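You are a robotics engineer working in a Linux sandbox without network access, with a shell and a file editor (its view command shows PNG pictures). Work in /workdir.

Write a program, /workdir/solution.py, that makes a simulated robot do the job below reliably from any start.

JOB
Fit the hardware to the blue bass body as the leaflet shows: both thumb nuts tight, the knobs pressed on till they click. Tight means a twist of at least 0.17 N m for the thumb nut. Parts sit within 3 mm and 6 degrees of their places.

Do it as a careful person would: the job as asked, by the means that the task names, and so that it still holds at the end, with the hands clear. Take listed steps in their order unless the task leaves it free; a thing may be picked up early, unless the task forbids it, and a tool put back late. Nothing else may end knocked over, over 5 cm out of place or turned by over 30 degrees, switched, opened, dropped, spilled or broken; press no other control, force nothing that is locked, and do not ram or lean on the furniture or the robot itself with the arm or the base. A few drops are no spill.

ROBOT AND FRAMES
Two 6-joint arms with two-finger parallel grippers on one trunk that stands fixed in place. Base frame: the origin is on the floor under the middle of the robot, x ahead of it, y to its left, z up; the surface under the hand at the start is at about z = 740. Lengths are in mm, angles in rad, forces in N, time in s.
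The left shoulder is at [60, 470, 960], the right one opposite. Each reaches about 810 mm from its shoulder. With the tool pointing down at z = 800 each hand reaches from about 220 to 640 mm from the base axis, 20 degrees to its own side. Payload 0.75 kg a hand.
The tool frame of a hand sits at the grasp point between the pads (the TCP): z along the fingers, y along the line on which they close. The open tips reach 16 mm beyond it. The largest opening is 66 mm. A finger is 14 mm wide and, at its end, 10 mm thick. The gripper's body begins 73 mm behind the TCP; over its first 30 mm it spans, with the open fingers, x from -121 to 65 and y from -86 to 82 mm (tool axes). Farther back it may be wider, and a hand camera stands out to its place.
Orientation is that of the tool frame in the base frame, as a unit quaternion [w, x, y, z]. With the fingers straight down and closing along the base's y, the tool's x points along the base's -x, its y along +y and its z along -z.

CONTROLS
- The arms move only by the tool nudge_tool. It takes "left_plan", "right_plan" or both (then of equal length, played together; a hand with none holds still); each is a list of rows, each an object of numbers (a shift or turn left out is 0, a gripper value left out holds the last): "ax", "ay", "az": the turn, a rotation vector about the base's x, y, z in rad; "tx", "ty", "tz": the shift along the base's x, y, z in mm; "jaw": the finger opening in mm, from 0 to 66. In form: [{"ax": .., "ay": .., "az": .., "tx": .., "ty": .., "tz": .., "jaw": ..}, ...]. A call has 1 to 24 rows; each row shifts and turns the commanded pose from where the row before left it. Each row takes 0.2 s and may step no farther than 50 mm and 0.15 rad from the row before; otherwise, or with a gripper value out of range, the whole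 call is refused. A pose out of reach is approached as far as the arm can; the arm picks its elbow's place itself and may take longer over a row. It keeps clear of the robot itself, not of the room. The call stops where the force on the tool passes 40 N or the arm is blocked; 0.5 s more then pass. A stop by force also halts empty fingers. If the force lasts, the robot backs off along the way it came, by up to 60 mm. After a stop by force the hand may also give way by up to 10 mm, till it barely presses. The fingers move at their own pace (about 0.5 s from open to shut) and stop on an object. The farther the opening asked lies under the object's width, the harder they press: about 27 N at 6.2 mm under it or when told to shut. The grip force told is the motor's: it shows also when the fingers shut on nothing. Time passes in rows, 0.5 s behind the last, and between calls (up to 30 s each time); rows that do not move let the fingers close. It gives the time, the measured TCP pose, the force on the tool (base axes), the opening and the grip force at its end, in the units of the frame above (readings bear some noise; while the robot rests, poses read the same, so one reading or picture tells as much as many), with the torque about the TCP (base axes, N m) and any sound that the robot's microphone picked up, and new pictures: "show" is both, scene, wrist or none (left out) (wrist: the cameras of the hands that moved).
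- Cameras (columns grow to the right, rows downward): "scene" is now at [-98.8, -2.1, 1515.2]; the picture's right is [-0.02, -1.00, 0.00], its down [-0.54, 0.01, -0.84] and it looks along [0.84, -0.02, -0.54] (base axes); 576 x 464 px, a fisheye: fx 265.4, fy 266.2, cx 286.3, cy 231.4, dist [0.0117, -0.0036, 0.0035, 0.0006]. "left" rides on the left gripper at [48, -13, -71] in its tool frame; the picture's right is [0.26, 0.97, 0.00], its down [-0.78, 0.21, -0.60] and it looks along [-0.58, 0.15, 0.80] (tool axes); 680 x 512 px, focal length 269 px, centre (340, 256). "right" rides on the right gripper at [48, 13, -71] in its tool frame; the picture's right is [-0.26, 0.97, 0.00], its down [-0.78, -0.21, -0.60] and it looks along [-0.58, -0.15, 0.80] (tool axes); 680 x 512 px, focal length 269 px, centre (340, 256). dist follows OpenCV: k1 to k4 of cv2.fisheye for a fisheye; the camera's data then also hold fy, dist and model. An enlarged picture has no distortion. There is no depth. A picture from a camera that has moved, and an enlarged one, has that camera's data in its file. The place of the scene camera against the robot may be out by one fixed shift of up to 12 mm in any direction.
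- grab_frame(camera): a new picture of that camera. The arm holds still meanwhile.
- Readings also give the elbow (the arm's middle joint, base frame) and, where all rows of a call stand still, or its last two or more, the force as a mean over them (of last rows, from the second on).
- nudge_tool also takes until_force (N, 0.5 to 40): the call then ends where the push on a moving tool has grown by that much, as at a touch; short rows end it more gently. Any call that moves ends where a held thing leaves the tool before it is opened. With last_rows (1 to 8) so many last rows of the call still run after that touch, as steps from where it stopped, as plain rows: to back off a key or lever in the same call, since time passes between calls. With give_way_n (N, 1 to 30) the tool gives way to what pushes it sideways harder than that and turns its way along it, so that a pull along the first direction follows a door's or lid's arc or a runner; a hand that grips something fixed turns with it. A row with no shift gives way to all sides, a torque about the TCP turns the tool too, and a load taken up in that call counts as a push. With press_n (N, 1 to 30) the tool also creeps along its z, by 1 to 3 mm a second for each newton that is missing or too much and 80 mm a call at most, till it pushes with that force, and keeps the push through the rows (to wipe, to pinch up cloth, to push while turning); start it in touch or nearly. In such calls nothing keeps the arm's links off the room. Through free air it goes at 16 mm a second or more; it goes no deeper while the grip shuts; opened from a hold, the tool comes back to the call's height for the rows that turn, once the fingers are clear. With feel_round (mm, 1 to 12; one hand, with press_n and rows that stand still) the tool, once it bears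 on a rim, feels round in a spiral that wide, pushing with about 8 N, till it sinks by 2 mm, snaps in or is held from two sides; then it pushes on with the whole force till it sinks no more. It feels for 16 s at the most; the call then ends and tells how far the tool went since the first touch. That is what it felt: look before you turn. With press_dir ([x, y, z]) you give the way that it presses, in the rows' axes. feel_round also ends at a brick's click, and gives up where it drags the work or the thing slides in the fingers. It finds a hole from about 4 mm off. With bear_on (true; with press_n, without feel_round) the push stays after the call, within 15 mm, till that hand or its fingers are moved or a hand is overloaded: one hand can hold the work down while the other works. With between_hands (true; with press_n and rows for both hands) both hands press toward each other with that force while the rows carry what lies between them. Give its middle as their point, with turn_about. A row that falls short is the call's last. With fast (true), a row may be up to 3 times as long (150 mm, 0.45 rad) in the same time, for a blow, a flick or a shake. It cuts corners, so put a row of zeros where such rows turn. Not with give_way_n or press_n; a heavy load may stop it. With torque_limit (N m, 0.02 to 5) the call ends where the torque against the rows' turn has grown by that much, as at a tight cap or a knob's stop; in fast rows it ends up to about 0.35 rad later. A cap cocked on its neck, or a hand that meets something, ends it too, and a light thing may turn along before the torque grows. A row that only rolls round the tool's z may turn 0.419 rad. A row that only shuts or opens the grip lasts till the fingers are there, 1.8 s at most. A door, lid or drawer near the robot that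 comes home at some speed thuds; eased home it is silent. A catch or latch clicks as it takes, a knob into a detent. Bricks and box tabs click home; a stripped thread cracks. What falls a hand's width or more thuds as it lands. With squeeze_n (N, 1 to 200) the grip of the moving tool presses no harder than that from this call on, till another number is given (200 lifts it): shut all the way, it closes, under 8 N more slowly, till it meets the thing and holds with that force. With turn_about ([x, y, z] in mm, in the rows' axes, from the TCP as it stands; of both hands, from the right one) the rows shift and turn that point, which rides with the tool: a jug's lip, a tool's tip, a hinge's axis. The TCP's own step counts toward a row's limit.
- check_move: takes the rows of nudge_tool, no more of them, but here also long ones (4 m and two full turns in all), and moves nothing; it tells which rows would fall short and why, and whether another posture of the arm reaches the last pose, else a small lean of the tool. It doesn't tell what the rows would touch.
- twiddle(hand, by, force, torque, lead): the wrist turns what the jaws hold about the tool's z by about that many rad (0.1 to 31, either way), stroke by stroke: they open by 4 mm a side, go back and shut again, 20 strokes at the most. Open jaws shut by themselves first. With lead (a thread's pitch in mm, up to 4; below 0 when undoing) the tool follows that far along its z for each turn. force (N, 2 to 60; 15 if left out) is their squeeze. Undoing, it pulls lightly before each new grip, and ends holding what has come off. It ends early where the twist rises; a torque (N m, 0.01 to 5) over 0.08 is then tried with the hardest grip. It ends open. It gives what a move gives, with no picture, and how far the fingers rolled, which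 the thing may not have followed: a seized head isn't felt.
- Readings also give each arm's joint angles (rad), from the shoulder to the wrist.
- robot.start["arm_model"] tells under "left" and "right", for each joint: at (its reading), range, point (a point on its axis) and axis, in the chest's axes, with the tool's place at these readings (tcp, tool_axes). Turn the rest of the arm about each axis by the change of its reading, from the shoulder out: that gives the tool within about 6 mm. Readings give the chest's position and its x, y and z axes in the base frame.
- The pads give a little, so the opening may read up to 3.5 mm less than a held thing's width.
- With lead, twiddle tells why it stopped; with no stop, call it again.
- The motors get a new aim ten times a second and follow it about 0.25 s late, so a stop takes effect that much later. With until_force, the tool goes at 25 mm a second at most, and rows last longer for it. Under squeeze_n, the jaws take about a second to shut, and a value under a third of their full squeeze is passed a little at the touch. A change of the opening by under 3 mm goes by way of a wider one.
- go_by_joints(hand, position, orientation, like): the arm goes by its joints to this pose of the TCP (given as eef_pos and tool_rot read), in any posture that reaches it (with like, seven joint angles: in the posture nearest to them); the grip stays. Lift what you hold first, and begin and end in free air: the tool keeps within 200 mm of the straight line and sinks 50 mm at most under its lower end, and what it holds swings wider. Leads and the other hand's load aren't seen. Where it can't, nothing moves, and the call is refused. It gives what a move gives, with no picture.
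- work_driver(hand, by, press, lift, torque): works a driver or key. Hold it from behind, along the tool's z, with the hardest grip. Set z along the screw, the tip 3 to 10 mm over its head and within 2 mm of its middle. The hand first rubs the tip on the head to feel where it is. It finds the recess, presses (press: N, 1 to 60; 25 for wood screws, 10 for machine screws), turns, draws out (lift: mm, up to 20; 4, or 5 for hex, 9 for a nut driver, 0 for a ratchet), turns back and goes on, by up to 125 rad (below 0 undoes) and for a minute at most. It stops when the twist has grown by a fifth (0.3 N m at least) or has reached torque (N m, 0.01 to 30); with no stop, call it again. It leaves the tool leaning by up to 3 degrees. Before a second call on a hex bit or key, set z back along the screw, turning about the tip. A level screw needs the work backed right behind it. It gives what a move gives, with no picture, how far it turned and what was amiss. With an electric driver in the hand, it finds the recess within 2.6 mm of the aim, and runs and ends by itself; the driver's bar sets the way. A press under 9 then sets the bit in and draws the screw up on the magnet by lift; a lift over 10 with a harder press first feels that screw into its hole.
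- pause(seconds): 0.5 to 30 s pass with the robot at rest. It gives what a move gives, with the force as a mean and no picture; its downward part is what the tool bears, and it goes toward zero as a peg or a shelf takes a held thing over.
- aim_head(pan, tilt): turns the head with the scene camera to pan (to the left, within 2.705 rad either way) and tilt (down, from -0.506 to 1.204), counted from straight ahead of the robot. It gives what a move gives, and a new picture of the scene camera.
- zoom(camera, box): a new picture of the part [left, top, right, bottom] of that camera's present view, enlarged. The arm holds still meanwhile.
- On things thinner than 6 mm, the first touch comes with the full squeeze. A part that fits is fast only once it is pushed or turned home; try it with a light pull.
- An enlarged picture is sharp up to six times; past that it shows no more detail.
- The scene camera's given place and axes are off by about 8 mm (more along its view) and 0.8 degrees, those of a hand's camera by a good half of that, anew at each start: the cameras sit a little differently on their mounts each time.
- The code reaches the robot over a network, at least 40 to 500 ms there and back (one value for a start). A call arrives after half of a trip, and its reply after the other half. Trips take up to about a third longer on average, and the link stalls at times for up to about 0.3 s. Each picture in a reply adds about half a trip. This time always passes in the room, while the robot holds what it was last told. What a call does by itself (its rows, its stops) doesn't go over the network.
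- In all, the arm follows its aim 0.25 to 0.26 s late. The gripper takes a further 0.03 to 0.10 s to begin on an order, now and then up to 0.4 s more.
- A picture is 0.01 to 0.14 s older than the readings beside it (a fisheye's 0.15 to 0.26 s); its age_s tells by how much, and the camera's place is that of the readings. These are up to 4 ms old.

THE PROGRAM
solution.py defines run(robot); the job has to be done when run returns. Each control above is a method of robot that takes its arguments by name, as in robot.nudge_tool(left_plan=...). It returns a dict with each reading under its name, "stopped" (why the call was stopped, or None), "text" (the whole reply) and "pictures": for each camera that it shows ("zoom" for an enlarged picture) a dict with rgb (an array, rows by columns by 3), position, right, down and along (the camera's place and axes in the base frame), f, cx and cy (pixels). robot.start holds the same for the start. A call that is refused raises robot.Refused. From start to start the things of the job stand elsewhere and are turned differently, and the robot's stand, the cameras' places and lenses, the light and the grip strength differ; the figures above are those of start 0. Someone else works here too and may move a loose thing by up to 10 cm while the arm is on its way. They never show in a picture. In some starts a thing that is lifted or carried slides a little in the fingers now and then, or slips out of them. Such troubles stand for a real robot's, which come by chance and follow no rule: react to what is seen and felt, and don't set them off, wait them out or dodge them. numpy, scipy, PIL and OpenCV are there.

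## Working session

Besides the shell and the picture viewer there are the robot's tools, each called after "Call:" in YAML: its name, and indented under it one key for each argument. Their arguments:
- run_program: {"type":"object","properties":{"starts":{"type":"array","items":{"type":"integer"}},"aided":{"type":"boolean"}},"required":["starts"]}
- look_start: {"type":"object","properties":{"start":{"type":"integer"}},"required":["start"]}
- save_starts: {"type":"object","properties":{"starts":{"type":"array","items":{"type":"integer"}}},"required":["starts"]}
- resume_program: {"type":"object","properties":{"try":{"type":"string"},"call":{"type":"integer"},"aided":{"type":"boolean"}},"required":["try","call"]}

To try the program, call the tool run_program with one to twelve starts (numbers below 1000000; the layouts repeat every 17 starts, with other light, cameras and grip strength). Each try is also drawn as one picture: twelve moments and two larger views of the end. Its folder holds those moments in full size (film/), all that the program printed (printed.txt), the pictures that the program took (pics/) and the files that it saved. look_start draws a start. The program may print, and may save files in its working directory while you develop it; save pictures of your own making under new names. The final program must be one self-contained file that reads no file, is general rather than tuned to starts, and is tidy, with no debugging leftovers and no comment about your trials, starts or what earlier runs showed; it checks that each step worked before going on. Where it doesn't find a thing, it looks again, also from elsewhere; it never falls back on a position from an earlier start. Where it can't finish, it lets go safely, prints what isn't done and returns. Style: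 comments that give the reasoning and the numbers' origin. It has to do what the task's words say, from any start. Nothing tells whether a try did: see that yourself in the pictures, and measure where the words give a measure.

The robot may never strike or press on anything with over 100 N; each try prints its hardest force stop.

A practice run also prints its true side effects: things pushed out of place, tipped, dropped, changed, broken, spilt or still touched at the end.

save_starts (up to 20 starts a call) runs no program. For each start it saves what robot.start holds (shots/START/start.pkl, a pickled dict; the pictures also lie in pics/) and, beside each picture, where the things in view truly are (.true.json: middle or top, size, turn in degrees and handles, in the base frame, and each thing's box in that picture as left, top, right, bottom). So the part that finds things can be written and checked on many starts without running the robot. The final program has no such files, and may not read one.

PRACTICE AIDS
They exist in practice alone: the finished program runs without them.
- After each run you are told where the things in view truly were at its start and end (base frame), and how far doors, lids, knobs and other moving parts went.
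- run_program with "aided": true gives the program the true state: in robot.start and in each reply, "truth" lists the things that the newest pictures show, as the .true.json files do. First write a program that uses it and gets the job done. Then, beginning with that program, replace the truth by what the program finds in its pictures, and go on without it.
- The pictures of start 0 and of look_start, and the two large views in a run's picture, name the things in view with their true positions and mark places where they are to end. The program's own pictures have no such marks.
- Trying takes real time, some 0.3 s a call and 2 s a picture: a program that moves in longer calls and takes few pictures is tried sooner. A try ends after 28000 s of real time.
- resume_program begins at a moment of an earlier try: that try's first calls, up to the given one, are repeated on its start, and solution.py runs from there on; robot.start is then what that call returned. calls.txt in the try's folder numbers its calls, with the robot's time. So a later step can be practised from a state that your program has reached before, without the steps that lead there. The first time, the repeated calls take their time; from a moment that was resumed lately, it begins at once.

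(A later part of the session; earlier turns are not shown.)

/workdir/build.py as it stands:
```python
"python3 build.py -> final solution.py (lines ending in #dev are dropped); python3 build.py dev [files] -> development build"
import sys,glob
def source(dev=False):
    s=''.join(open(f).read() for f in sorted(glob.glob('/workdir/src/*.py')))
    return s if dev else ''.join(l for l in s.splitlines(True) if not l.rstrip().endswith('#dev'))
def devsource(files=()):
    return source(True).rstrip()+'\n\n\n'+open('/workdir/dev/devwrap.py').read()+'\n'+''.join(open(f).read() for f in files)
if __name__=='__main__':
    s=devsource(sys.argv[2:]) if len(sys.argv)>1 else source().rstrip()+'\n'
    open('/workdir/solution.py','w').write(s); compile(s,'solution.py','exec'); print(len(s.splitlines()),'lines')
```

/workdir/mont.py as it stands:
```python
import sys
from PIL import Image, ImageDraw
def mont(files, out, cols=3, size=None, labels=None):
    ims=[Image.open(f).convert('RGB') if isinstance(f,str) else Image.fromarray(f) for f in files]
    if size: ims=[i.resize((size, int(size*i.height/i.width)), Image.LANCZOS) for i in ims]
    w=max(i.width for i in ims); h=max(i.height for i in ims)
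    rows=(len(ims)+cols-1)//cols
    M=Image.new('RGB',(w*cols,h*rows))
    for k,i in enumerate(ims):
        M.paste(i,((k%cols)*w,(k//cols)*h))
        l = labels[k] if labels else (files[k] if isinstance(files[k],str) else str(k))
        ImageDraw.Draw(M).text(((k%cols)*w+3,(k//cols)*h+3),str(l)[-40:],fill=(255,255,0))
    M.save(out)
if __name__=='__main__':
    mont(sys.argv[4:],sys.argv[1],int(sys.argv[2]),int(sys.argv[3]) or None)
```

```bash
cd /workdir; cat src/70_plan.py src/55_bench.py
```

```text
# ---------------------------------------------------------------------------
# Planning grips and routes
# ---------------------------------------------------------------------------

HOVER = 55.0  # from this high over a grip the camera sees the part clear of the fingers
RANDOM = np.random.default_rng(0)
GAZE = unit(np.array([-0.26, 0, 1]))  # the middle of what the open fingers leave in sight (tool axes)
TILTS = np.radians([0, 10, -10, 20, -20, 24, -24, 27, -27, 30, -30, 33, -35, 36, 40])


def alike(kind, T):
    """The poses in which a part looks as it does at T."""
    count = kind.turns or 12
    return [T @ flat_pose(yaw=2 * np.pi * k / count) for k in range(count)]


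class Grip:
    """The fingers come to `start`, open by `opening`, and hold the part at T, shut to `width`.
    Both are poses of the tool in the part's frame; they differ if the fingers come askew and
    turn the part square to them. The lowest corner of their tips is level with `point`.
    A part that lies at `lying` when it is taken is set down at `landing`."""

    def __init__(self, point, heading, tilt, skew, width, pad=PAD[0], lying=np.eye(4), landing=np.eye(4)):
        # The hold is 4 mm up the pads; leaning lowers a corner of their 10 mm wide tips.
        point = point + np.array([0, 0, 4 * np.cos(tilt) + 5 * abs(np.sin(tilt))])
        self.T, self.start = (inverse(lying) @ pose(point - axes @ (pad, 0, TIP - 4), axes)
                              for axes in (tool_axes(heading, tilt), tool_axes(heading + skew, tilt)))
        self.point, self.landing = apply(inverse(lying), point), landing
        self.width, self.tilt, self.skew = width, tilt, skew
        self.span = (width + 14 * abs(np.sin(skew))) / np.cos(skew)
        self.opening = min(OPEN, self.span + 12)
        self.cost = 5 * abs(tilt) + 6 * abs(skew)


@functools.cache
def grips(kind, final):
    """The ways to hold an upright part. A final grip is the one that fits it, so it is nearly
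    upright and leaves room for the seat's rim; for a nut it is on the axis of the wrist's roll."""
    rounds = np.radians(np.arange(0, 360, 15))
    if final and kind is NUT:
        return [Grip(kind.hold, heading, 0, 0, kind.width, pad=0.3) for heading in rounds]
    hold = kind.hold if final or kind is PLATE else np.minimum(kind.hold, (99, 99, 5.5))
    found = []
    for across in (0, 1) if kind.turns and not final else [kind.across]:
        width, length = kind.size[across], kind.size[1 - across]
        headings = np.pi / 2 * (1 - across) + np.array([0, np.pi]) if kind.turns else rounds
        # Beyond the diagonal, the fingers would turn the part the wrong way.
        skews = [s for s in np.radians([0, 15, -15, 30, -30, 45, -45]) if abs(s) < np.arctan2(length, width) - 0.15]
        shifts = [k * min(0.3 * length, 20) * np.eye(3)[1 - across] for k in (0, 1, -1)]
        if final or not kind.turns:
            skews, shifts = [0], shifts[:1]
        if not final and kind not in (BRIDGE, PLATE):
            shifts += [shift + (0, 0, 2.5) for shift in shifts]
        for heading, tilt, skew, shift in itertools.product(headings, TILTS[:5] if final else TILTS, skews, shifts):
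            grip = Grip(hold + shift, heading, tilt, skew, width)
            grip.cost += 2.5 * np.count_nonzero(shift)
            if grip.span < OPEN - 8:
                found.append(grip)
    return sorted(found, key=lambda grip: grip.cost)


@functools.cache
def righting_grips(kind, lie):
    """The ways to take a part that has fallen over, and to set it down turned so far toward
    upright that it topples the rest of the way. One on its top gets onto its side first."""
    lying, found = kind.resting(LIES[lie]), []
    size = np.ptp(apply(lying, kind.points), axis=0)
    pivots = [unit(rotation_vector(LIES[lie][:3, :3]))]
    if lie == len(LIES) - 1:
        pivots = [(1, 0, 0), (-1, 0, 0), (0, 1, 0), (0, -1, 0)]
    for pivot, degrees, quarter, tilt in itertools.product(pivots, (85, 72, 60), range(4), TILTS):
        landing = kind.resting(pose(axes=rotation(-np.radians(degrees) * np.array(pivot))) @ lying)
        landing = flat_pose(*kind.middle[:2]) @ landing
        for height in (size[2] / 2 - 5, size[2] - 9):
            grip = Grip((0, 0, height), quarter * np.pi / 2, tilt, 0, size[1 - quarter % 2], lying=lying, landing=landing)
            grip.cost += (85 - degrees) / 8
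            lowest = [apply(landing @ grip.T, points)[:, 2].min() for points in (HAND, finger_points(grip.opening))]
            if grip.span < OPEN - 4 and lowest[0] > 8 and lowest[1] > 0.5:
                found.append(grip)
    return sorted(found, key=lambda grip: grip.cost)


class Planner:
    """`whim` is added at random to the grips' costs, so that a new attempt goes another way."""

    def __init__(self, bench, body, obstacles, whim):
        self.bench, self.body, self.obstacles, self.whim = bench, body, obstacles, whim

    def strain(self, arm, T, jaw):
        """The cost of working at T: infinite if it can't be done, else growing with a lack of
        room and with an elbow that is nearly straight or a wrist near its end."""
        if not arm.may_reach(T):
            return np.inf
        hand = self.obstacles.around(apply(T, HAND))
        fingers = self.obstacles.beside(apply(T, finger_points(jaw)))
        q = arm.joints_for(T) if hand > 3 and fingers > 1 else None
        if q is None or arm.joints_for(raised(T, HOVER), q) is None:
            return np.inf
        return max(0, 22 - hand) / 3 + max(0, 8 - fingers) / 1.5 + 5 * max(0, 0.9 - q[2]) + 2 * max(0, abs(q[5]) - 2.2)

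    def picks(self, arm, P, rated):
        """The best of some grips on a part at P. Both lists hold cost and grip, the best first."""
        found = []
        for cost, grip in rated:
            if len(found) >= 16 and cost > found[0][0] + 3:
                break
            cost += self.strain(arm, P @ grip.start, grip.opening) + self.whim * RANDOM.random()
            if cost < np.inf:
                found = sorted(found + [(cost, grip)], key=lambda pick: pick[0])
        return found[:16]

    def placing(self, arm, kind, grip, goal, held=None):
        """The cost of bringing a part to the goal in this grip, and the turn that suits best.
        `held` is the part's pose in the hand, where that has been seen."""
        tool = grip.landing @ (grip.T if held is None else inverse(held))
        options = [(self.strain(arm, T @ tool, grip.width + 2), T) for T in alike(kind, goal)]
        return min(options, key=lambda option: option[0])

    def fitting_grips(self, arm, kind, goal):
        """The final grips that can bring a part to its goal, with their costs, the best first."""
        known, rated = {}, []
        for grip in grips(kind, True):
            key = grip if kind.turns else grip.tilt
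            if key not in known:
                known[key] = self.placing(arm, kind, grip, goal)[0]
            rated.append((grip.cost + known[key], grip))
        return sorted((pair for pair in rated if pair[0] < np.inf), key=lambda pair: pair[0])

    def free_places(self, kind, arms):
        """Poses for a part on the bare bench or on the body's flat face, those first that have
        most room and that the arms reach with most ease."""
        grid, obstacles = self.bench.grid, self.obstacles
        face = grid.distance(~grid.polygon(apply(self.body, BODY_OUTLINE), False)) > 14
        for pocket in POCKETS + [NECK_POCKET]:
            face &= ~grid.polygon(apply(self.body, pocket_corners(pocket, 6)))
        ease = np.max([abs(np.linalg.norm(grid.xy - arm.shoulder[:2], axis=2) - 400) for arm in arms], 0)
        spots = []
        for flat, z in ((self.bench.inland > 20, self.bench.level), (face, self.body[2, 3])):
            room = np.minimum(grid.distance(~flat) + 20, obstacles.distances[..., np.searchsorted(obstacles.levels, z + 1)])
            score = np.where(flat & (room > 20) & (ease < 250), ease - 2 * np.minimum(room, 60), np.inf)[::10, ::10]
            spots += [(value, xy, z, flat) for value, xy in zip(score.ravel(), grid.xy[::10, ::10].reshape(-1, 2))
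                      if value < np.inf]
        for _, xy, z, flat in sorted(spots, key=lambda spot: spot[0] + 10 * self.whim * RANDOM.random()):
            for degrees in range(0, 360 // kind.turns, 20) if kind.turns else [0]:
                T = flat_pose(*xy, z, np.radians(degrees)) @ kind.resting(np.eye(4))
                under = apply(T, kind.points[kind.points[:, 2] == 0])
                if flat[grid.index(under)].all() and obstacles.beside(under) > 14:
                    yield T

    def relay(self, arm, kind, picks, fitter, fitting):
        """The cost, grip and place of the best way to set a part down where the fitting arm
        can take it in one of the fitting grips."""
        best, count = (np.inf, None, None), 0
        for place in itertools.islice(self.free_places(kind, (arm, fitter)), 600 if picks else 0):
            onward = self.picks(fitter, place, fitting[:24])
            for cost, grip in picks if onward else ():
                if cost + onward[0][0] < best[0]:
                    placing, end = self.placing(arm, kind, grip, place)
                    best = min(best, (cost + placing + onward[0][0], grip, end), key=lambda option: option[0])
            count += best[0] < np.inf
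            if count > (40 if kind.turns else 3):
                break
        return best

    def viewpoints(self, arm, target, distance):
        """Poses of the tool from which its camera looks at the target: the steepest first, and
        from farther off where there is no room."""
        bearing = np.arctan2(*(target - arm.shoulder)[1::-1])
        points = np.vstack([HAND, finger_points(OPEN)])
        for stretch, tilt, turn in corners((1, 1.3, 1.7), (0, 20, -20, 35, 50), (0, 45, -45, 90, -90, 135, -135)):
            axes = tool_axes(bearing + np.radians(turn), np.radians(tilt))
            T = pose(target - axes @ (GAZE * distance * stretch + arm.mount[:3, 3]), axes)
            if self.obstacles.around(apply(T, points)) > 25 and arm.joints_for(T) is not None:
                yield T

    def route(self, arm, goal, points):
        """Joint angles that lead to the goal with room round the given points of the tool's
        frame: by as low a way as there is, drawn in toward the robot if need be."""
        end = arm.joints_for(goal, easy=False)
        if end is None:
            raise Trouble("a pose is out of reach")
        home = np.array([340.0, 0.6 * arm.shoulder[1]])
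        for room, inward, level in corners((20, 6), (0, 0.35, 0.8), (0, 70, 100, 130, 170, 220, 280, 340)):
            legs = []
            for T, q in ((arm.tool(), arm.q), (goal, end)):
                rise = max(0, self.bench.level + level - T[2, 3])
                ways = [raised(T, z) for z in np.linspace(0, rise, int(rise / 60) + 2)[1:]]
                ways += [flat_pose(*inward * (home - T[:2, 3])) @ ways[-1]] * int(inward > 0)
                legs.append([arm.joints_for(way, q, easy=False) for way in ways if not np.allclose(way, T, atol=2)])
            path = legs[0] + legs[1][::-1] + [end]
            if all(q is not None for q in path) and self.clear(arm, path, points, room):
                return path
        raise Trouble("no clear route")

    def clear(self, arm, path, points, room):
        """Whether a path keeps this room. Right over a cramped end, it need keep no more than is there."""
        ends = [apply(arm.tool(q), points) for q in (arm.q, path[-1])]
        gaps = [self.obstacles.around(end) - 3 for end in ends]
        for a, b in zip([arm.q] + path, path):
            for q in np.linspace(a, b, int((abs(b - a) / (1, 1, 1, 2, 2, 4)).max() / 0.025) + 2)[1:]:
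                now = apply(arm.tool(q), points)
                needed = min(gap + 0.2 * abs(now - end)[:, :2].max() for gap, end in zip(gaps, ends))
                if self.obstacles.around(now) < min(room, needed):
                    return False
        return True


# ---------------------------------------------------------------------------
# The bench: where the body lies, what else stands on it, and how high
# ---------------------------------------------------------------------------

BENCH = 740.0  # its height as the task gives it; the calibration refines it


class Grid:
    """Square cells over all that the arms can reach."""

    def __init__(self, cell):
        self.cell, self.corner = cell, np.array([100.0, -900.0])
        xs, ys = np.arange(self.corner[0], 900, cell), np.arange(self.corner[1], 650, cell)
        self.xy = np.stack(np.meshgrid(xs, ys, indexing="ij"), -1)
        self.shape = self.xy.shape[:2]

    def index(self, points):
        cells = np.rint((np.asarray(points)[..., :2] - self.corner) / self.cell).astype(int)
        return tuple(np.moveaxis(np.clip(cells, 0, np.array(self.shape) - 1), -1, 0))

    def polygon(self, points, convex=True):
        """The cells under a polygon, or under the convex hull of some points."""
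        cells = np.rint((points[:, 1::-1] - self.corner[::-1]) / self.cell * 16).astype(np.int32)
        return cv2.fillPoly(np.zeros(self.shape, np.uint8), [cv2.convexHull(cells) if convex else cells], 1, shift=4) > 0

    def distance(self, cells):
        """Each cell's distance in mm from the nearest of the given ones."""
        return cv2.distanceTransform((~cells).astype(np.uint8), cv2.DIST_L2, 5) * self.cell

    def seen(self, view, image, z):
        """What an image of the view holds for each cell at the level z; zero out of sight."""
        lens = np.array([[view.f, 0, view.centre[0] - 0.5], [0, view.f, view.centre[1] - 0.5], [0, 0, 1]])
        plane = np.array([[0, self.cell, self.corner[0]], [self.cell, 0, self.corner[1]], [0, 0, z], [0, 0, 1]])
        H = lens @ inverse(view.camera)[:3] @ plane
        values = cv2.warpPerspective(image, H, self.shape[::-1], flags=cv2.INTER_NEAREST | cv2.WARP_INVERSE_MAP)
        values[np.add.outer(H[2, 1] * np.arange(self.shape[0]), H[2, 0] * np.arange(self.shape[1])) + H[2, 2] < 1] = 0
        return values


def tint(colours):
    """Logarithms of red and of blue against green, which light and shade leave alone."""
    logs = np.log(colours + 3)
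    return logs[..., 0] - logs[..., 1], logs[..., 2] - logs[..., 1]


def find_body(views, level):
    """Slides and turns the body's outline over the blue in each view, laid out from above.
    Gives the best pose and the share of the pattern that agrees there."""
    grid, half, middle = Grid(5.0), 58, np.array([0.0, 95.0])
    pattern = np.zeros((2 * half + 1,) * 2, np.float32)

    def fill(polygon, value):
        cv2.fillPoly(pattern, [np.rint((polygon - middle)[:, ::-1] / grid.cell + half).astype(np.int32)], value)

    fill(BODY_OUTLINE[:, :2], 1)
    pattern[(ndimage.distance_transform_edt(pattern == 0) < 5) & (pattern == 0)] = -1
    for pocket in POCKETS + [NECK_POCKET]:
        fill(pocket_corners(pocket)[:, :2], -1)
    maps = []
    for view in views:
        red, blue = tint(view.smooth)
        maps.append(grid.seen(view, np.where(blue - red > 0.5, 1, -1).astype(np.float32) * view.open, level))
    evidence = np.clip(np.sum(maps, 0) / 1.5, -1, 1)
    best = (-1.0, None)
    for degrees in range(0, 360, 3):
        turn = cv2.getRotationMatrix2D((half, half), degrees, 1)
        kernel = cv2.warpAffine(pattern, turn, pattern.shape) / abs(pattern).sum()
        score = cv2.filter2D(evidence, -1, kernel, borderType=cv2.BORDER_CONSTANT)
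        cell = np.unravel_index(score.argmax(), score.shape)
        if score[cell] > best[0]:
            best = (score[cell], flat_pose(*grid.xy[cell], level, np.radians(degrees)) @ flat_pose(*-middle))
    return best[1], best[0]


class Spot:
    """Something that lies about: its middle, the direction and size of its footprint, its colour."""

    def __init__(self, xy, z, colour):
        (x, y), (a, b), degrees = cv2.minAreaRect(xy.astype(np.float32))
        self.xy, self.middle, self.colour = xy, np.array([x, y, z]), colour
        self.yaw = np.radians(degrees + 90 * (b > a))
        self.size = np.array([max(a, b), min(a, b)])

    def unlike(self, kind):
        """How badly it matches a kind of part; below 1 is a fair match. What is hidden behind
        a thing counts to its footprint, so too large a one weighs less than too small a one."""
        excess = self.size - kind.size[:2]
        return np.sum(np.where(excess > 0, excess / 30, -excess / (6 + 0.15 * kind.size[:2]))) + (self.colour != kind.colour)


class Bench:
    """Wherever a view shows the bench's own colour, nothing stands in the line of sight. So
    several views carve out the free space, and what is left are the things, of whatever sort."""

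    LEVELS = [0, 8, 16, 22, 28, 34, 45, 60, 80, 110, 140, 170, 200, 250]
    UNKNOWN = 400.0
    WALL_GAP = 15.0  # the bench stands about 20 mm off the walls

    def __init__(self, views, body, known):
        self.grid = grid = Grid(2.0)
        self.level = body[2, 3] - BODY_HEIGHT
        from_body = grid.distance(grid.polygon(apply(body, BODY_OUTLINE), False))
        colours = [self.relative_colours(view, views, (from_body > 20) & (from_body < 120)) for view in views]
        masks = [self.bare(view, colour) for view, colour in zip(views, colours)]
        free = [sum(grid.seen(view, mask, self.level + z) for view, mask in zip(views, masks)) > 0 for z in self.LEVELS]
        self.top = grid.polygon(grid.xy[self.largest(free[0])])
        self.inland = grid.distance(~self.top)
        standing = ~free[1] & (self.inland > 7) & (from_body > 6)
        tallest = self.tallest(standing)
        self.loose = np.select([seen | (tallest <= z) for seen, z in zip(free, self.LEVELS)], self.LEVELS, self.UNKNOWN)
        front = np.cumsum(self.top, 0) == 0  # between the bench and the robot, which keeps clear of itself
        self.loose[(grid.distance(self.top) > self.WALL_GAP) & ~(front & self.top.any(0))] = self.UNKNOWN
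        for points in known:
            near = grid.distance(grid.polygon(points)) < 8
            self.loose[near], standing[near] = 0, False
        labels, count = ndimage.label(ndimage.binary_opening(standing, np.ones((4, 4))))
        tops = [grid.seen(view, np.dstack([colour, view.open]), self.level + 15) for view, colour in zip(views, colours)]
        self.spots = [Spot(grid.xy[labels == k], self.level, self.colour_at(tops, labels == k))
                      for k in range(1, count + 1) if (labels == k).sum() * grid.cell ** 2 < 12000]

    def tallest(self, standing):
        """Bounds the heights where no view shows the bench behind a thing. Nothing stands
        over 3.5 times as high as it is wide, and what is over 130 mm wide and long is a
        leaflet: a tent card, which leans back by 28 degrees and so rises less than 2.2 in 1."""
        inside = self.grid.distance(~standing)
        labels, count = ndimage.label(standing)
        half_widths = np.r_[0, ndimage.maximum(inside, labels, np.arange(1, count + 1))]
        cards = half_widths[labels] > 65
        behind_foot = ndimage.maximum_filter1d(np.cumsum(cards, 0) * self.grid.cell, 41, axis=1)
        return np.where(cards, 2.2 * behind_foot, 7 * ndimage.maximum_filter(inside, 25) * standing)

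    @staticmethod
    def largest(cells):
        labels = ndimage.label(cells)[0]
        return labels == 1 + np.bincount(labels.ravel())[1:].argmax()

    def relative_colours(self, view, views, round_body):
        """Red tint, blue tint and brightness against the bench as this camera renders it."""
        bench = np.vstack([self.grid.seen(other, other.smooth, self.level)[round_body & (self.grid.seen(other, other.open, self.level) > 0)]
                           for other in views if other.arm is view.arm])
        soft = cv2.GaussianBlur(view.smooth, (0, 0), 0.8)
        tints = [own - np.median(usual) for own, usual in zip(tint(soft), tint(bench))]
        return np.dstack(tints + [view.smooth.mean(2) / np.median(bench.mean(1))]).astype(np.float32)

    @staticmethod
    def bare(view, colour):
        """The pixels that show the bench. Grey things are 0.15 less green than it is; gloss
        takes up to 0.07 off it, and shadows up to two thirds of its brightness."""
        red, blue, brightness = np.moveaxis(colour, -1, 0)
        like = (abs((red + blue) / 2 + 0.02) < 0.1) & (abs(red - blue) < 0.15) & (brightness > 0.33) & (brightness < 1.8)
        # A flat line of sight would turn a small error of the camera's pose into a large one.
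        pixels = np.dstack(np.meshgrid(*map(np.arange, like.shape[::-1])))
        steep = np.linalg.norm(view.on_level(pixels, BENCH) - view.camera[:3, 3], axis=2) < 2 * (view.camera[2, 3] - BENCH)
        labels = ndimage.label(ndimage.binary_opening(like & steep & (view.open > 0), np.ones((5, 5))))[0]
        return ndimage.binary_erosion((labels > 0) & (np.bincount(labels.ravel())[labels] > 400), np.ones((3, 3))).astype(np.uint8)

    @staticmethod
    def colour_at(tops, cells):
        core = ndimage.binary_erosion(cells, iterations=2)
        samples = np.vstack([top[core if core.any() else cells] for top in tops])
        red, blue, brightness = samples[samples[:, 3] >= samples[:, 3].max(), :3].T
        if np.percentile(red - blue, 75) > 0.5:  # quartiles, as glare bleaches a thing in some of the views
            return "brass"
        return "dark" if np.percentile(brightness, 25) < 1.0 and np.median(red + blue) > 0 else "light"

    def take(self, points):
        """Forgets the spot of a part that is now known by its shape, with what it hid."""
        from_part = self.grid.distance(self.grid.polygon(points))
        for spot in [spot for spot in self.spots if from_part[self.grid.index(spot.xy)].min() == 0]:
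            self.spots.remove(spot)
            self.loose[(self.grid.distance(self.grid.polygon(spot.xy)) < 9) & (from_part < 45)] = 0


class Obstacles:
    """Heights of, and distances from, all that stands about: the unknown things, the body
    with its pockets and pegs, the known parts as (kind, pose), and the robot itself."""

    def __init__(self, bench, body, parts):
        grid = self.grid = bench.grid
        heights = self.heights = bench.loose + bench.level

        def build(cells, top):
            heights[cells] = np.maximum(heights[cells], top)

        build(grid.polygon(apply(body, BODY_OUTLINE), False), body[2, 3])
        for pocket in POCKETS + [NECK_POCKET]:
            heights[grid.polygon(apply(body, pocket_corners(pocket, -2)))] = body[2, 3] - pocket[4]
        pieces = [apply(body, turned([(3, 0), (3, 12.4)], x, y, 8)) for x, y in PEGS]
        for piece in pieces + [apply(T, piece) for kind, T in parts for piece in kind.shape.pieces]:
            build(grid.polygon(piece), bench.level + 2 * np.ceil((piece[:, 2].max() - bench.level) / 2 - 0.2))
        # The robot refuses poses at its platform and round its shoulders (found with check_move).
        build(grid.xy[..., 0] < 195, 850)
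        build(np.hypot(grid.xy[..., 0] - 60, abs(grid.xy[..., 1]) - 470) < 115, 1060)
        self.levels = np.unique(heights)
        self.distances = np.stack([grid.distance(heights >= z) for z in self.levels], -1)

    def around(self, points):
        """The least distance of the points from anything."""
        over = np.maximum(points[:, 2:] - self.levels, 0)
        return np.hypot(self.distances[self.grid.index(points)], over).min()

    def beside(self, points):
        """The least distance sideways, from the things that stand higher than a point."""
        return np.where(self.levels > points[:, 2:] + 0.5, self.distances[self.grid.index(points)], 99).min()

    def floor(self, points):
        """The height at which something over these points would lie, as a rule."""
        return np.percentile(self.heights[self.grid.index(points)], 70)
```

```bash
cd /workdir; awk -F'[][]' '$2>=457' runs/022_start60/notes.txt | grep -av "landmarks\|fwd\|shut\|snug\|held " | cut -c1-190 | head -120
```

```text
[468] seated thumb nut 0.85 169 [ 0.22 -0.02  0.59  0.19 -1.03 -0.  ] sd [0.1  0.09 0.07 0.37 0.41 0.01]
[468] seated thumb nut 0.85 168 [ 0.28  0.01  0.61  0.27 -1.26 -0.  ] sd [0.1  0.09 0.07 0.39 0.42 0.06]
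[468] RESULT thumb nut [ 0.22 -0.02  0.59  0.19 -1.03 -0.  ]
[468] CHECKPOINT done thumb nut
[472] direct saddle [ 252.18   24.29  740.7     0.      0.   -110.31] 2.67 5.37
[474] hover saddle 0.92 109 [-0.69 -0.72 -0.24  0.4   0.2  -0.2 ]
[481] grip at [ 0.53 -0.65  0.65  0.2   0.24  0.01]
[482] width 20.9 33.0
[487] seated bridge 0.91 203 [ 1.61 -0.   -0.23  0.2  -0.03  0.09] sd [0.05 0.04 0.1  0.19 0.08 0.05]
[488] slip [ 0.24  0.04 -1.68] [ 0.02 -0.19 -0.09]
[488] CHECKPOINT offered saddle
[497] lined up [-0.15 -0.13 -0.01  0.2   0.24  0.33]
[498] dipped [-0.36  0.75  3.03 -0.05  0.33 -0.31]
[502] seated bridge 0.93 228 [ 0.21 -0.04 -0.3  -0.42 -0.49  0.01] sd [0.05 0.03 0.09 0.21 0.09 0.04]
[503] slip [ 0.32  0.09 -1.82] [-0.05 -0.17 -0.19]
[505] lined up [-0.21  0.03  0.84  0.03  0.07 -0.35]
[506] dipped [-0.27  1.47  0.86  0.34  0.21  0.42]
[507] lowered -2.0 [ 0.15  0.53  0.27  0.1  -0.    0.18]
[517] seated saddle 0.76 173 [ 0.09 -0.43  1.39 -2.66 -1.19 -0.19] sd [0.06 0.04 0.11 0.17 0.4  0.16]
[517] seated saddle 0.73 167 [-1.33 -0.44  1.91 -2.56  5.57  0.37] sd [0.08 0.04 0.14 0.17 0.62 0.18]
[517] RESULT saddle [ 0.09 -0.43  1.39 -2.66 -1.19 -0.19]
[517] CHECKPOINT done saddle
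[521] direct control plate [ 542.84 -533.54  740.7     0.      0.     21.86] 0.0 0.0
[523] hover control plate 0.98 273 [ 0.45 -0.35  0.21 -0.29 -0.18  0.06]
[534] grip at [-0.33  0.17 -0.58  0.21  0.1   0.26]
[535] width 39.3 32.5
[540] slip [ 0.55 -0.04  0.27] [ 0.14 -0.44 -0.48]
[540] CHECKPOINT offered control plate
[543] TROUBLE something is in the hand's way
[544] CHECKPOINT backed off
[549] set down [-1.35 -0.21 -0.77 -0.18  0.14  0.07]
[552] direct control plate [ 431.35 -459.79  740.7     0.      0.     -0.07] 0.0 0.77
[554] hover control plate 0.99 268 [-0.6   0.45  0.36 -0.11 -0.29  0.21]
[559] grip at [-0.34 -0.68 -0.39  0.05 -0.3  -0.02]
[560] width 39.1 33.7
[564] slip [ 1.06 -0.05  1.31] [ 0.45 -0.58 -0.28]
[564] CHECKPOINT offered control plate
[570] lined up [ 0.15  0.44  1.63  0.06  0.15 -0.32]
[571] dipped [ 1.61 -0.83 12.06  0.07 -0.4   0.3 ]
[575] slip [ 1.03 -0.07  1.35] [ 0.55 -0.6  -0.28]
[586] lined up [ 0.49  0.15  2.36  0.26 -0.05 -0.31]
[587] dipped [ 0.74 -1.78 10.83 -0.15 -0.29  0.26]
[588] lowered 4.0 [-0.29 -0.22  4.58 -0.01  0.17  0.21]
[599] seated control plate 0.9 372 [ 0.16  0.42 -1.28  0.09  0.05 -0.35] sd [0.07 0.06 0.1  0.19 0.11 0.03]
[599] seated control plate 0.9 369 [ 0.23  0.4  -1.37  0.04 -0.06 -0.34] sd [0.07 0.06 0.1  0.2  0.12 0.03]
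[599] RESULT control plate [ 0.16  0.42 -1.28  0.09  0.05 -0.35]
[599] CHECKPOINT done control plate
[603] direct knob [ 634.93 -317.43  740.7     0.     -0.    180.  ] 0.0 0.91
[605] hover knob 0.92 78 [-0.62 -0.24 -0.06 -0.04  0.18  0.  ]
[611] grip at [-0.57  0.21 -0.59  0.08  0.27  0.23]
[612] width 18.9 33.0
[617] seated control plate 0.99 149 [ 0.66  0.03  0.15 -0.26 -0.59  0.25] sd [0.08 0.08 0.17 0.25 0.09 0.05]
[618] slip [-1.01 -0.02  0.  ] [-0.04 -0.46 -0.01]
[618] CHECKPOINT offered knob
[629] TROUBLE something is in the hand's way
[630] CHECKPOINT backed off
[635] set down [-2.19 -0.06 -0.26  0.18  0.22 -0.18]
[638] direct knob [ 712.16 -404.25  740.7     0.      0.    180.  ] 0.0 4.24
[640] hover knob 0.92 76 [-0.42 -0.88  0.08 -0.15  0.07 -0.  ]
[643] grip at [-0.45 -0.67  0.74 -0.49  0.02  0.26]
[644] width 18.8 32.6
[648] seated control plate 0.98 136 [ 0.12 -0.18  0.01 -0.21 -0.31  0.3 ] sd [0.06 0.09 0.17 0.3  0.1  0.05]
[649] slip [-1.74 -0.02 -1.43] [ 0.19 -0.56  0.07]
[649] CHECKPOINT offered knob
[654] lined up [-0.05  0.04  0.65 -0.7   0.01 -1.12]
[655] dipped [ 1.57 -0.14  7.32 -0.72  0.17  1.16]
[656]    ! nudge_tool None ['heard: snap']
[656] lowered 0 [ 0.23  0.99  0.29 -0.2  -0.11 -0.17]
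[656] knob [2.9, 0.9, 7.6] 0
[657] lowered -4 [ 0.14  1.17  0.29 -0.18 -0.08 -0.21]
[657] knob [1.2, -1.1, 11.2] 0
[658] lowered -8 [-0.02  1.24  0.17 -0.14 -0.04 -0.23]
[658] knob [-3.2, -3.4, 16.2] 0
[659] lowered -12 [-0.23  1.29  0.16 -0.18  0.12 -0.27]
[659] knob [-7.6, -7.1, 20.5] 0
[660] lowered -16 [-0.44  1.27  0.1  -0.2   0.23 -0.29]
[660] knob [-10.9, -8.4, 25.2] 0
[664] seated control plate 0.2 31 [-1.64  1.41 -0.06 -0.15 -0.05  0.11] sd [0.16 0.16 0.27 0.35 0.28 0.15]
[665] slip [-1.68 -0.03 -1.5 ] [ 0.31 -0.76  0.12]
[667] lined up [ 0.12  0.19 -0.36  0.06 -0.06 -0.06]
[668] dipped [-1.83  1.48 14.73  0.46  0.47 -0.1 ]
[672] seated control plate 0.18 28 [ 0.43  0.4  -0.03 -0.02  0.17  0.38] sd [0.16 0.14 0.26 0.36 0.35 0.15]
[673] slip [-1.67 -0.04 -1.61] [ 0.44 -0.93  0.17]
[681] TROUBLE something is in the hand's way
[682] CHECKPOINT backed off
[686] TROUBLE something is in the hand's way
[687] CHECKPOINT backed off
[691] TROUBLE something is in the hand's way
[692] CHECKPOINT backed off
[696] TROUBLE something is in the hand's way
[697] CHECKPOINT backed off
[701] TROUBLE something is in the hand's way
[702] CHECKPOINT backed off
[706] TROUBLE something is in the hand's way
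[707] CHECKPOINT backed off
[707] Traceback (most recent call last):
    J.complete(S[k]); checkpoint(J,'done '+S[k].kind.name)
[707] real 1660 s
```

```bash
cd /workdir; awk -F'[][]' '$2>=130' runs/022_start61/notes.txt | grep -av "landmarks\|fwd\|shut\|snug\|held \|CHECKP\|direct\|hover\|width" | cut -c1-170 | head -120
```

```text
[130] TROUBLE something is in the hand's way
[136] set down [ 0.12  1.43 -0.77  0.08 -0.08  0.3 ]
[146] grip at [ 0.01 -0.33 -0.14 -0.17 -0.05 -0.11]
[151] slip [-0.08 -0.04 -0.85] [ 0.07 -0.1  -0.06]
[153] lined up [-0.21  0.18  0.03 -0.04  0.11 -0.08]
[154] dipped [-0.69 -0.91  7.58 -0.09  0.18  0.19]
[155] lowered -2.0 [-0.32 -0.92  0.88 -0.01  0.    0.16]
[165] seated bridge 0.82 758 [-0.48 -0.66  0.42  0.29  0.23  0.02] sd [0.02 0.02 0.04 0.09 0.05 0.02]
[165] seated bridge 0.82 758 [-0.49 -0.66  0.43  0.29  0.22  0.02] sd [0.02 0.02 0.04 0.09 0.05 0.02]
[165] RESULT bridge [-0.48 -0.66  0.42  0.29  0.23  0.02]
[169] relay right 3.08 3.08 [ 400.   -440.    740.48    0.      0.      0.  ] tilt -20.0 skew 0.0
[175] grip at [-0.28 -0.72  0.09 -0.27  0.02 -0.26]
[181] set down [ 2.84 -0.03 -0.5  -0.33 -0.03 -0.05]
[188] grip at [ 0.37  0.79  0.8   0.18 -0.14 -0.06]
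[193] slip [-0.65 -0.02 -2.33] [ 0.05 -0.52  0.02]
[204] TROUBLE something is in the hand's way
[210] set down [ 2.6   1.95 -0.46  0.33 -0.27 -0.57]
[222] grip at [-0.58 -0.21 -0.62 -0.13  0.23  0.1 ]
[228] slip [ 0.74 -0.02 -0.39] [ 0.06 -0.11  0.01]
[229] lined up [ 0.01  0.04 -0.4  -0.2   0.22  0.27]
[230] dipped [-0.28  0.72  6.08 -0.04  0.02 -0.17]
[231] first stroke [-0.44  0.87  5.02 -0.38 -0.85 96.88]
[232] pulled [ 0.22  0.85  5.23 -0.59 -1.04 97.09]
[243] seated thumb nut 0.65 128 [ 0.22  0.49  5.11  1.39 -0.23  0.  ] sd [0.11 0.09 0.09 0.37 0.45 0.01]
[243] seated thumb nut 0.71 140 [-0.26  0.58  6.    0.99  1.37 -0.  ] sd [0.11 0.09 0.08 0.36 0.45 0.06]
[243] RESULT thumb nut [ 0.22  0.49  5.11  1.39 -0.23  0.  ]
[319] full [ 1.54 -0.73  0.75] tilt [ 0.19 -0.07] q6 -2.597 lead [ 1. -1.  4.  5. -3. -5.] tq -0.07 F [4.4, 2.2, 1.0] 23.3 32.7
[320] [('left_mean force', [-0.04, -0.15, 0.09]), ('right_mean force', [4.82, 2.99, 2.86])]
[343] seated thumb nut 0.63 124 [ 0.2   0.37  1.59 -0.9   0.71  0.  ] sd [0.11 0.08 0.09 0.37 0.46 0.01]
[343] seated thumb nut 0.67 132 [0.14 0.52 1.93 0.35 0.85 0.  ] sd [0.12 0.09 0.1  0.42 0.5  0.06]
[343] RESULT thumb nut [ 0.2   0.37  1.59 -0.9   0.71  0.  ]
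[347] relay right 3.05 3.05 [ 400.   -440.    740.48    0.      0.    -90.  ] tilt -35.0 skew 0.0
[351] grip at [ 0.07  0.3   0.09  0.2  -0.1   0.01]
[358] set down [-0.07 -0.76 -0.63 -0.06  0.07  0.08]
[366] grip at [ 0.59  0.03 -0.43  0.02  0.27 -0.27]
[372] slip [ 0.14 -0.05 -0.15] [ 0.07 -0.68 -0.01]
[383] TROUBLE something is in the hand's way
[389] set down [ 0.86 -0.52 -0.3   0.13  0.1  -0.32]
[399] grip at [ 0.03 -0.8  -0.13  0.19 -0.04 -0.63]
[405] slip [ 0.11 -0.07 -0.73] [-0.02 -0.72 -0.02]
[409] lined up [ 0.25 -0.03  0.61  0.46  0.31  0.85]
[410] dipped [-0.25  0.1   6.39  0.18  0.57 -1.08]
[411] first stroke [-0.88  1.    5.43  0.18 -1.47 96.97]
[412] pulled [-0.45  1.15  5.71  0.05 -1.58 96.87]
[423] seated thumb nut 0.81 161 [ 0.11 -0.04  4.82 -0.02 -0.38  0.  ] sd [0.1  0.08 0.07 0.35 0.42 0.01]
[423] seated thumb nut 0.82 162 [ 0.15 -0.01  4.89  0.08 -0.54  0.  ] sd [0.11 0.09 0.07 0.39 0.45 0.06]
[423] RESULT thumb nut [ 0.11 -0.04  4.82 -0.02 -0.38  0.  ]
[498] full [ 7.44 -2.04  3.61] tilt [ 0.46 -0.43] q6 0.278 lead [-0. -0.  1. -0. -1. -0.] tq -0.03 F [-2.8, -0.8, -0.4] 0.0 0.0
[499] [('left_mean force', [-0.1, 0.08, -0.37]), ('right_mean force', [-3.92, -2.18, 0.12])]
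[522] seated thumb nut 0.79 157 [ 0.33  0.38  0.65  0.85 -0.45  0.  ] sd [0.1  0.1  0.08 0.4  0.43 0.01]
[522] seated thumb nut 0.78 155 [ 0.36  0.38  0.62  0.87 -0.53  0.  ] sd [0.11 0.11 0.08 0.43 0.45 0.06]
[522] RESULT thumb nut [ 0.33  0.38  0.65  0.85 -0.45  0.  ]
[526] relay left 4.0 0.0 [ 280.      0.    740.48    0.      0.   -100.  ] tilt 0.0 skew 0.0
[534] grip at [ 0.71 -0.5  -0.27 -0.19 -0.45  0.11]
[540] set down [ 0.21 -0.18  0.32 -0.04 -0.15 -0.09]
[550] grip at [ 0.26  0.06  0.37  0.   -0.05 -0.15]
[555] seated bridge 0.94 215 [ 0.4  -0.14 -0.35 -0.15 -0.46 -0.04] sd [0.03 0.04 0.1  0.22 0.1  0.04]
[556] slip [-0.19 -0.02 -0.46] [-0.05  0.34  0.15]
[565] lined up [ 0.13 -0.2  -0.32 -0.21  0.08  0.24]
[566] dipped [ 0.52 -0.61  0.09 -0.36  0.12 -0.1 ]
[567] lowered -2.0 [ 0.46 -0.47 -0.01 -0.34  0.05  0.2 ]
[577] seated saddle 0.89 201 [-0.12 -0.44 -0.02 -0.2   0.41  0.31] sd [0.07 0.04 0.09 0.16 0.44 0.15]
[577] seated saddle 0.83 187 [-0.42 -1.23 -0.01 -3.52  1.86 -0.04] sd [0.07 0.04 0.11 0.18 0.48 0.16]
[577] RESULT saddle [-0.12 -0.44 -0.02 -0.2   0.41  0.31]
[587] grip at [ 0.28  0.38  0.16  0.3  -0.05  0.32]
[593] slip [ 1.57 -0.12 -0.8 ] [ 0.2  -0.82 -0.23]
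[604] TROUBLE something is in the hand's way
[610] set down [-1.87 -0.88 -1.15 -0.13  0.25 -0.24]
[618] grip at [-0.57  0.39  0.26  0.2  -0.2  -0.13]
[623] slip [ 1.21 -0.1   0.32] [ 0.17 -0.85 -0.17]
[627] lined up [ 0.16  0.03 -0.71 -0.04  0.12  0.01]
[628] dipped [-0.23  0.37 13.51  0.29  0.15  0.05]
[632] slip [ 1.34 -0.12  0.34] [ 0.2  -1.88 -0.15]
[643] TROUBLE something is in the hand's way
[648] set down [-0.8  -1.01 -1.2  -0.14  0.06 -0.02]
[657] grip at [ 0.41 -0.56  0.43 -0.33 -0.12 -0.11]
[662] slip [ 0.1  -0.13 -0.  ] [ 0.3  -0.86  0.23]
[673] lined up [ 0.02 -0.15 -0.59  0.32  0.14  0.33]
[674] dipped [-0.55  0.28 13.36  0.39 -0.33  0.18]
[678] slip [ 0.07 -0.13  0.07] [ 0.49 -1.55  0.17]
[688] lined up [-0.25 -0.01 -0.07 -0.    0.09 -0.11]
[689] dipped [-0.52  0.7  13.64  0.24  0.14  0.02]
[693] slip [-0.17 -0.12  0.12] [ 0.5  -2.63  0.13]
[701] lined up [ 0.01 -0.02  0.63  0.23  0.11  0.2 ]
[702] dipped [ 0.23 -0.17 12.85  0.17 -0.5  -0.13]
[706] slip [-0.11 -0.13  0.17] [ 0.48 -3.31  0.09]
[717] TROUBLE something is in the hand's way
[722] set down [-1.77  0.27 -1.03 -0.11  0.57  0.  ]
[731] grip at [ 0.02  0.34 -0.25  0.25 -0.71  0.46]
[736] slip [ 0.63 -0.14  0.66] [ 0.02 -1.29 -0.83]
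[737] lined up [-0.23 -0.13 -0.3  -0.25 -0.16  0.1 ]
[738] dipped [-0.71  1.34 13.46  0.15  0.42 -0.32]
[742] slip [ 0.8  -0.19  0.73] [ 0.2  -2.72 -0.7 ]
[753] lined up [-0.44  0.3  -0.81  0.21 -0.15  0.25]
[754] dipped [-0.31  0.06 13.36 -0.08 -0.18  0.21]
[758] slip [ 1.3  -0.21  0.77] [ 0.33 -3.79 -0.64]
[769] lined up [-0.04  0.42 -0.43 -0.14 -0.32  0.11]
[770] dipped [-0.65  0.56 13.27 -0.01  0.25  0.48]
[774] slip [ 1.41 -0.21  0.88] [ 0.43 -6.3  -0.56]
[785] lined up [ 0.09 -0.4  -0.08 -0.09 -0.13  0.01]
[786] dipped [-0.95 -0.11 13.92 -0.09  0.09  0.38]
[790] slip [ 0.61 -0.24  0.94] [ 0.65 -7.44 -0.46]
[791] lined up [-0.07  0.11 -0.86  0.19 -0.19 -0.19]
[792] dipped [-0.71  1.42 14.13  0.27 -0.01  0.08]
[796] slip [ 0.45 -0.26  1.  ] [ 0.87 -8.59 -0.38]
[798] lined up [ 0.16 -0.12 -0.35  0.07 -0.38 -0.22]
[799] dipped [-0.65  0.14 13.69 -0.31  0.13  0.28]
[803] slip [ 0.32 -0.27  1.1 ] [  1.06 -10.    -0.35]
[803] TROUBLE the control plate has slid in the fingers
[807] set down [-1.1  -0.5  -1.14  0.06  0.28  0.04]
[814] grip at [ 0.47  0.17  0.15 -0.1  -0.27 -0.33]
[819] slip [-0.34 -0.07 -0.3 ] [ 0.07 -0.89  0.33]
[830] lined up [-0.57  0.05  0.66 -0.21  0.18  0.  ]
[831] dipped [ 0.07 -0.04 13.57 -0.16  0.16  0.05]
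[835] slip [-0.24 -0.04 -0.28] [ 0.1  -1.89  0.28]
[846] TROUBLE something is in the hand's way
[851] set down [ 1.    0.57 -1.25  0.18 -0.15  0.16]
[858] grip at [ 0.55 -0.19  0.02  0.19 -0.14 -0.45]
[863] slip [ 0.46  0.18 -0.68] [-0.11 -0.36  0.74]
[872] lined up [-0.06  0.1  -0.77  0.39  0.09  0.14]
```

```bash
cd /workdir; cat dev/lib.py; cat dev/t18.py; ls runs; ls runs/022_start60
```

```text
import sys; sys.path.insert(0,'/workdir'); sys.path.insert(0,'/workdir/dev')
import build, pickle, glob, json, os
from PIL import Image
from mont import mont
open('/workdir/dev/sol.py','w').write(build.source())
from sol import *
np.set_printoptions(precision=2,suppress=True,linewidth=170)
def load(f):
    f=f.replace('.png','').replace('.json','')
    d=json.load(open(f+'.json')); d={k:(np.array(v) if isinstance(v,list) else v) for k,v in d.items()}
    d['rgb']=np.array(Image.open(f+'.png').convert('RGB')); d['name']=f
    return d
def save(im,f='/workdir/pics/m.png'): Image.fromarray(im).save(f)
def bright(im,g=.6): return (255*(im/255.)**g).astype(np.uint8)
def oldrun(run):
    "start dict and list of (camera, picture, readings, tag) of an exploration run"
    L=pickle.load(open(f'/workdir/runs/{run}/log.pkl','rb')); st=dict(L[0][2])
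    st['pictures']={c:load(f'/workdir/runs/{run}/pics/000_{c}') for c in('left','right','scene')}
    fs=[f for f in sorted(glob.glob(f'/workdir/runs/{run}/pics/*.png')) if not os.path.basename(f).startswith('000')]
    E=[e for e in L[1:] if e[3]]; assert len(E)==len(fs),(len(E),len(fs))
    return st,[(e[1].get('camera','scene'),load(f),e[2],e[4]) for e,f in zip(E,fs)]
def overlay(fit,views,k=0,g=.6):
    im=bright(views[k].rgb,g).copy(); im[views[k].open==0]=(im[views[k].open==0]*.6+[40,0,40]).astype(np.uint8)
    if fit.count:
        p=fit.profiles
        for u,m,v in zip(p.pixels,fit.matched,p.view_of):
            if v==k: cv2.circle(im,tuple((u*16).round().astype(int)),16,(0,255,0) if m else (255,0,0),-1,cv2.LINE_AA,4)
    return im
def rectify(view,T,xr,yr,z,s,step=None):
    X,Y=np.meshgrid(np.arange(xr[0],xr[1],1/s),np.arange(yr[1],yr[0],-1/s))
    im=sample(view.rgb,view.project(apply(T,np.stack([X,Y,np.full_like(X,z)],-1)))[0],cv2.INTER_CUBIC).copy()
    if step:
        for x in np.arange(np.ceil(xr[0]/step)*step,xr[1],step):
            c=int(round((x-xr[0])*s)); im[::4,c:c+1]=(255,255,0); cv2.putText(im,'%g'%x,(c,10),0,.35,(0,255,255))
        for y in np.arange(np.ceil(yr[0]/step)*step,yr[1],step):
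            r=int(round((yr[1]-y)*s)); im[r:r+1,::4]=(255,255,0); cv2.putText(im,'%g'%y,(0,r),0,.35,(0,255,255))
    return im
def plot(series,f='/workdir/pics/m.png',w=1700,h=190):
    "series: list of panels, each a list of 1-d arrays"
    cols=[(255,80,80),(80,255,80),(90,160,255),(255,255,0),(255,0,255)]; out=[]
    for panel in series:
        im=np.zeros((h,w,3),np.uint8); lo=min(np.nanmin(a) for a in panel); hi=max(np.nanmax(a) for a in panel)+1e-9
        st=10**np.floor(np.log10((hi-lo)/2)); st*=2 if (hi-lo)/st>10 else 1
        Y=lambda v:int(h-6-(v-lo)/(hi-lo)*(h-12))
        for g in np.arange(np.ceil(lo/st)*st,hi,st): im[Y(g)]=50; cv2.putText(im,'%g'%round(g,4),(0,Y(g)+4),0,.35,(200,200,200))
        for a,c in zip(panel,cols):
            p=[(int(35+k*(w-45)/max(1,len(a)-1)),Y(v)) for k,v in enumerate(a) if v==v]
            cv2.polylines(im,[np.array(p)],False,c,1,cv2.LINE_AA)
            for u in p: cv2.circle(im,u,2,c,-1)
        im[-1]=200; out.append(im)
    save(np.vstack(out),f)
def newrun(run):
    "calls of a run made with devwrap, pictures filled in lazily by pics()"
    L=pickle.load(open(f'/workdir/runs/{run}/log.pkl','rb'))
    fs=sorted(glob.glob(f'/workdir/runs/{run}/pics/*.png'),key=lambda f:int(os.path.basename(f).split('_')[0]))
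    first=[f for f in fs if os.path.basename(f).startswith('000_')]; fs=[f for f in fs if f not in first]
    for c in L[0][2]['pictures']: L[0][2]['pictures'][c]['rgb']=np.array(Image.open(f'/workdir/runs/{run}/pics/000_{c}.png').convert('RGB'))
    E=[p for e in L[1:] for p in e[2]['pictures'].values()]
    if len(E)!=len(fs): print('pictures',len(E),'files',len(fs))
    for p,f in zip(E,fs): p['file']=f
    return L
def pic(e):
    p=dict(list(e[2]['pictures'].values())[0]); p['rgb']=np.array(Image.open(p['file']).convert('RGB')); return p
class Replay:
    "serves the logged replies of a run in their order"
    class Refused(Exception): pass
    def __init__(s,run,first=0):
        s.L=newrun(run); s.k=first; s.start=s.L[0][2]
    def __getattr__(s,name):
        if name.startswith('__'): raise AttributeError(name)
        def f(**kw):
            s.k+=1; n,_,r=s.L[s.k]; assert n==name,(s.k,n,name); r=dict(r)
            r['pictures']={c:pic(s.L[s.k]) for c in r['pictures']}; return r
        return f
def module(src,out='/tmp/off'):
    os.makedirs(out,exist_ok=True); os.chdir(out)
    import types; m=types.ModuleType('m'); sys.modules['m']=m; exec(compile(src,'m.py','exec'),m.__dict__); m.Tap.offline=1; return m
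def fitsets(pattern='*',tag=None,kind=None):
    out=[]
    for f in sorted(glob.glob(f'/workdir/dev/fits_{pattern}.pkl')):
        for d in pickle.load(open(f,'rb')):
            if (tag is None or d['tag'] in tag) and (kind is None or d['kind']==kind):
                vs=[]
                for v in d['views']:
                    rgb=cv2.imdecode(v['jpg'],1); w=View(dict(rgb=rgb,f=v['f'],cx=v['centre'][0],cy=v['centre'][1]),v['camera']); w.open=np.unpackbits(v['open'])[:w.open.size].reshape(w.open.shape); vs.append(w)
                d['views']=vs; out.append(d)
    return out
from lib import *
for side in('right','left'):
  X=[];Y=[];G=[]
  for g,run in enumerate(['012_start%d'%s for s in (0,2,6,9,13,14)]+['008_start1','008_start2','008_start3']):
    L=pickle.load(open(f'/workdir/runs/{run}/log.pkl','rb')); st=L[0][2]; a=Arm(side,st); c0=a.command.copy()
    def feats(q):
        T,ax,pv=a.chain(q); z=np.array([0,0,1.]); r=(pv[4]-a.shoulder)*[1,1,0]
        F=np.zeros((6,8))
        F[3:,0]=np.cross(T[:3,0],z); F[3:,1]=np.cross(T[:3,2],z); F[3:,2]=np.cross(r/500,z); F[3:,3]=np.cross(T[:3,1],z)
        F[:3,4]=T[:3,0]; F[:3,5]=r/500; F[2,6]=np.linalg.norm(r)/500; F[:3,7]=T[:3,2]
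        return F
    f0=feats(a.q)
    for n,kw,r in L[1:]:
        if n!='nudge_tool' or side+'_plan' not in kw: continue
        if r['stopped'] or len(kw)>1: break
        for row in kw[side+'_plan']:
            a.command=pose(a.command[:3,3]+[row.get(k,0) for k in('tx','ty','tz')],rotation([row.get(k,0) for k in('ax','ay','az')])@a.command[:3,:3])
        b=a.q; a.read(r); qc=a.converge(a.command,a.q); way=np.clip((a.q-b)/.002,-1,1)
        if abs(a.q-b).max()<.05 or abs(way).min()<1: continue
        T=a.chain(a.q)[0]; Tc=a.chain(qc-way*a.friction(a.q))[0]
        Y.append(np.r_[Tc[:3,3]-T[:3,3],1000*rotation_vector(Tc[:3,:3]@T[:3,:3].T)]); X.append(feats(a.q)-f0); G.append(g)
  X=np.array(X);Y=np.array(Y);G=np.array(G)
  for g in set(G): X[G==g]-=X[G==g].mean(0); Y[G==g]-=Y[G==g].mean(0)
  for use in (range(8),[0,2,5,6],[0,6],[0]):
    A=X[:,:,list(use)]; c=np.linalg.lstsq(A.reshape(-1,A.shape[2]),Y.ravel(),rcond=None)[0]; print(side,len(Y),c,Y.std(0),(Y-A@c).std(0))
002_start0
003_start1
004_start1
005_start1
006_start1
007_start1
007_start19
008_start1
008_start2
008_start3
009_start1
010_start2
010_start3
011_start20
011_start37
012_start0
012_start13
012_start14
012_start2
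012_start6
012_start9
013_start14
013_start2
014_start2
015_start2
016_start2
017_start21
017_start22
017_start25
018_start34
018_start35
018_start36
018_start38
018_start39
018_start40
018_start41
018_start42
018_start54
019_start43
019_start44
019_start45
019_start46
019_start47
019_start48
019_start49
019_start50
020_start51
020_start52
020_start53
020_start55
020_start56
020_start57
021_start0
022_start58
022_start59
022_start60
022_start61
022_start62
022_start63
calls.txt
ckpt
film
film.png
fits
log.pkl
notes.txt
pics
printed.txt
solution.py
```

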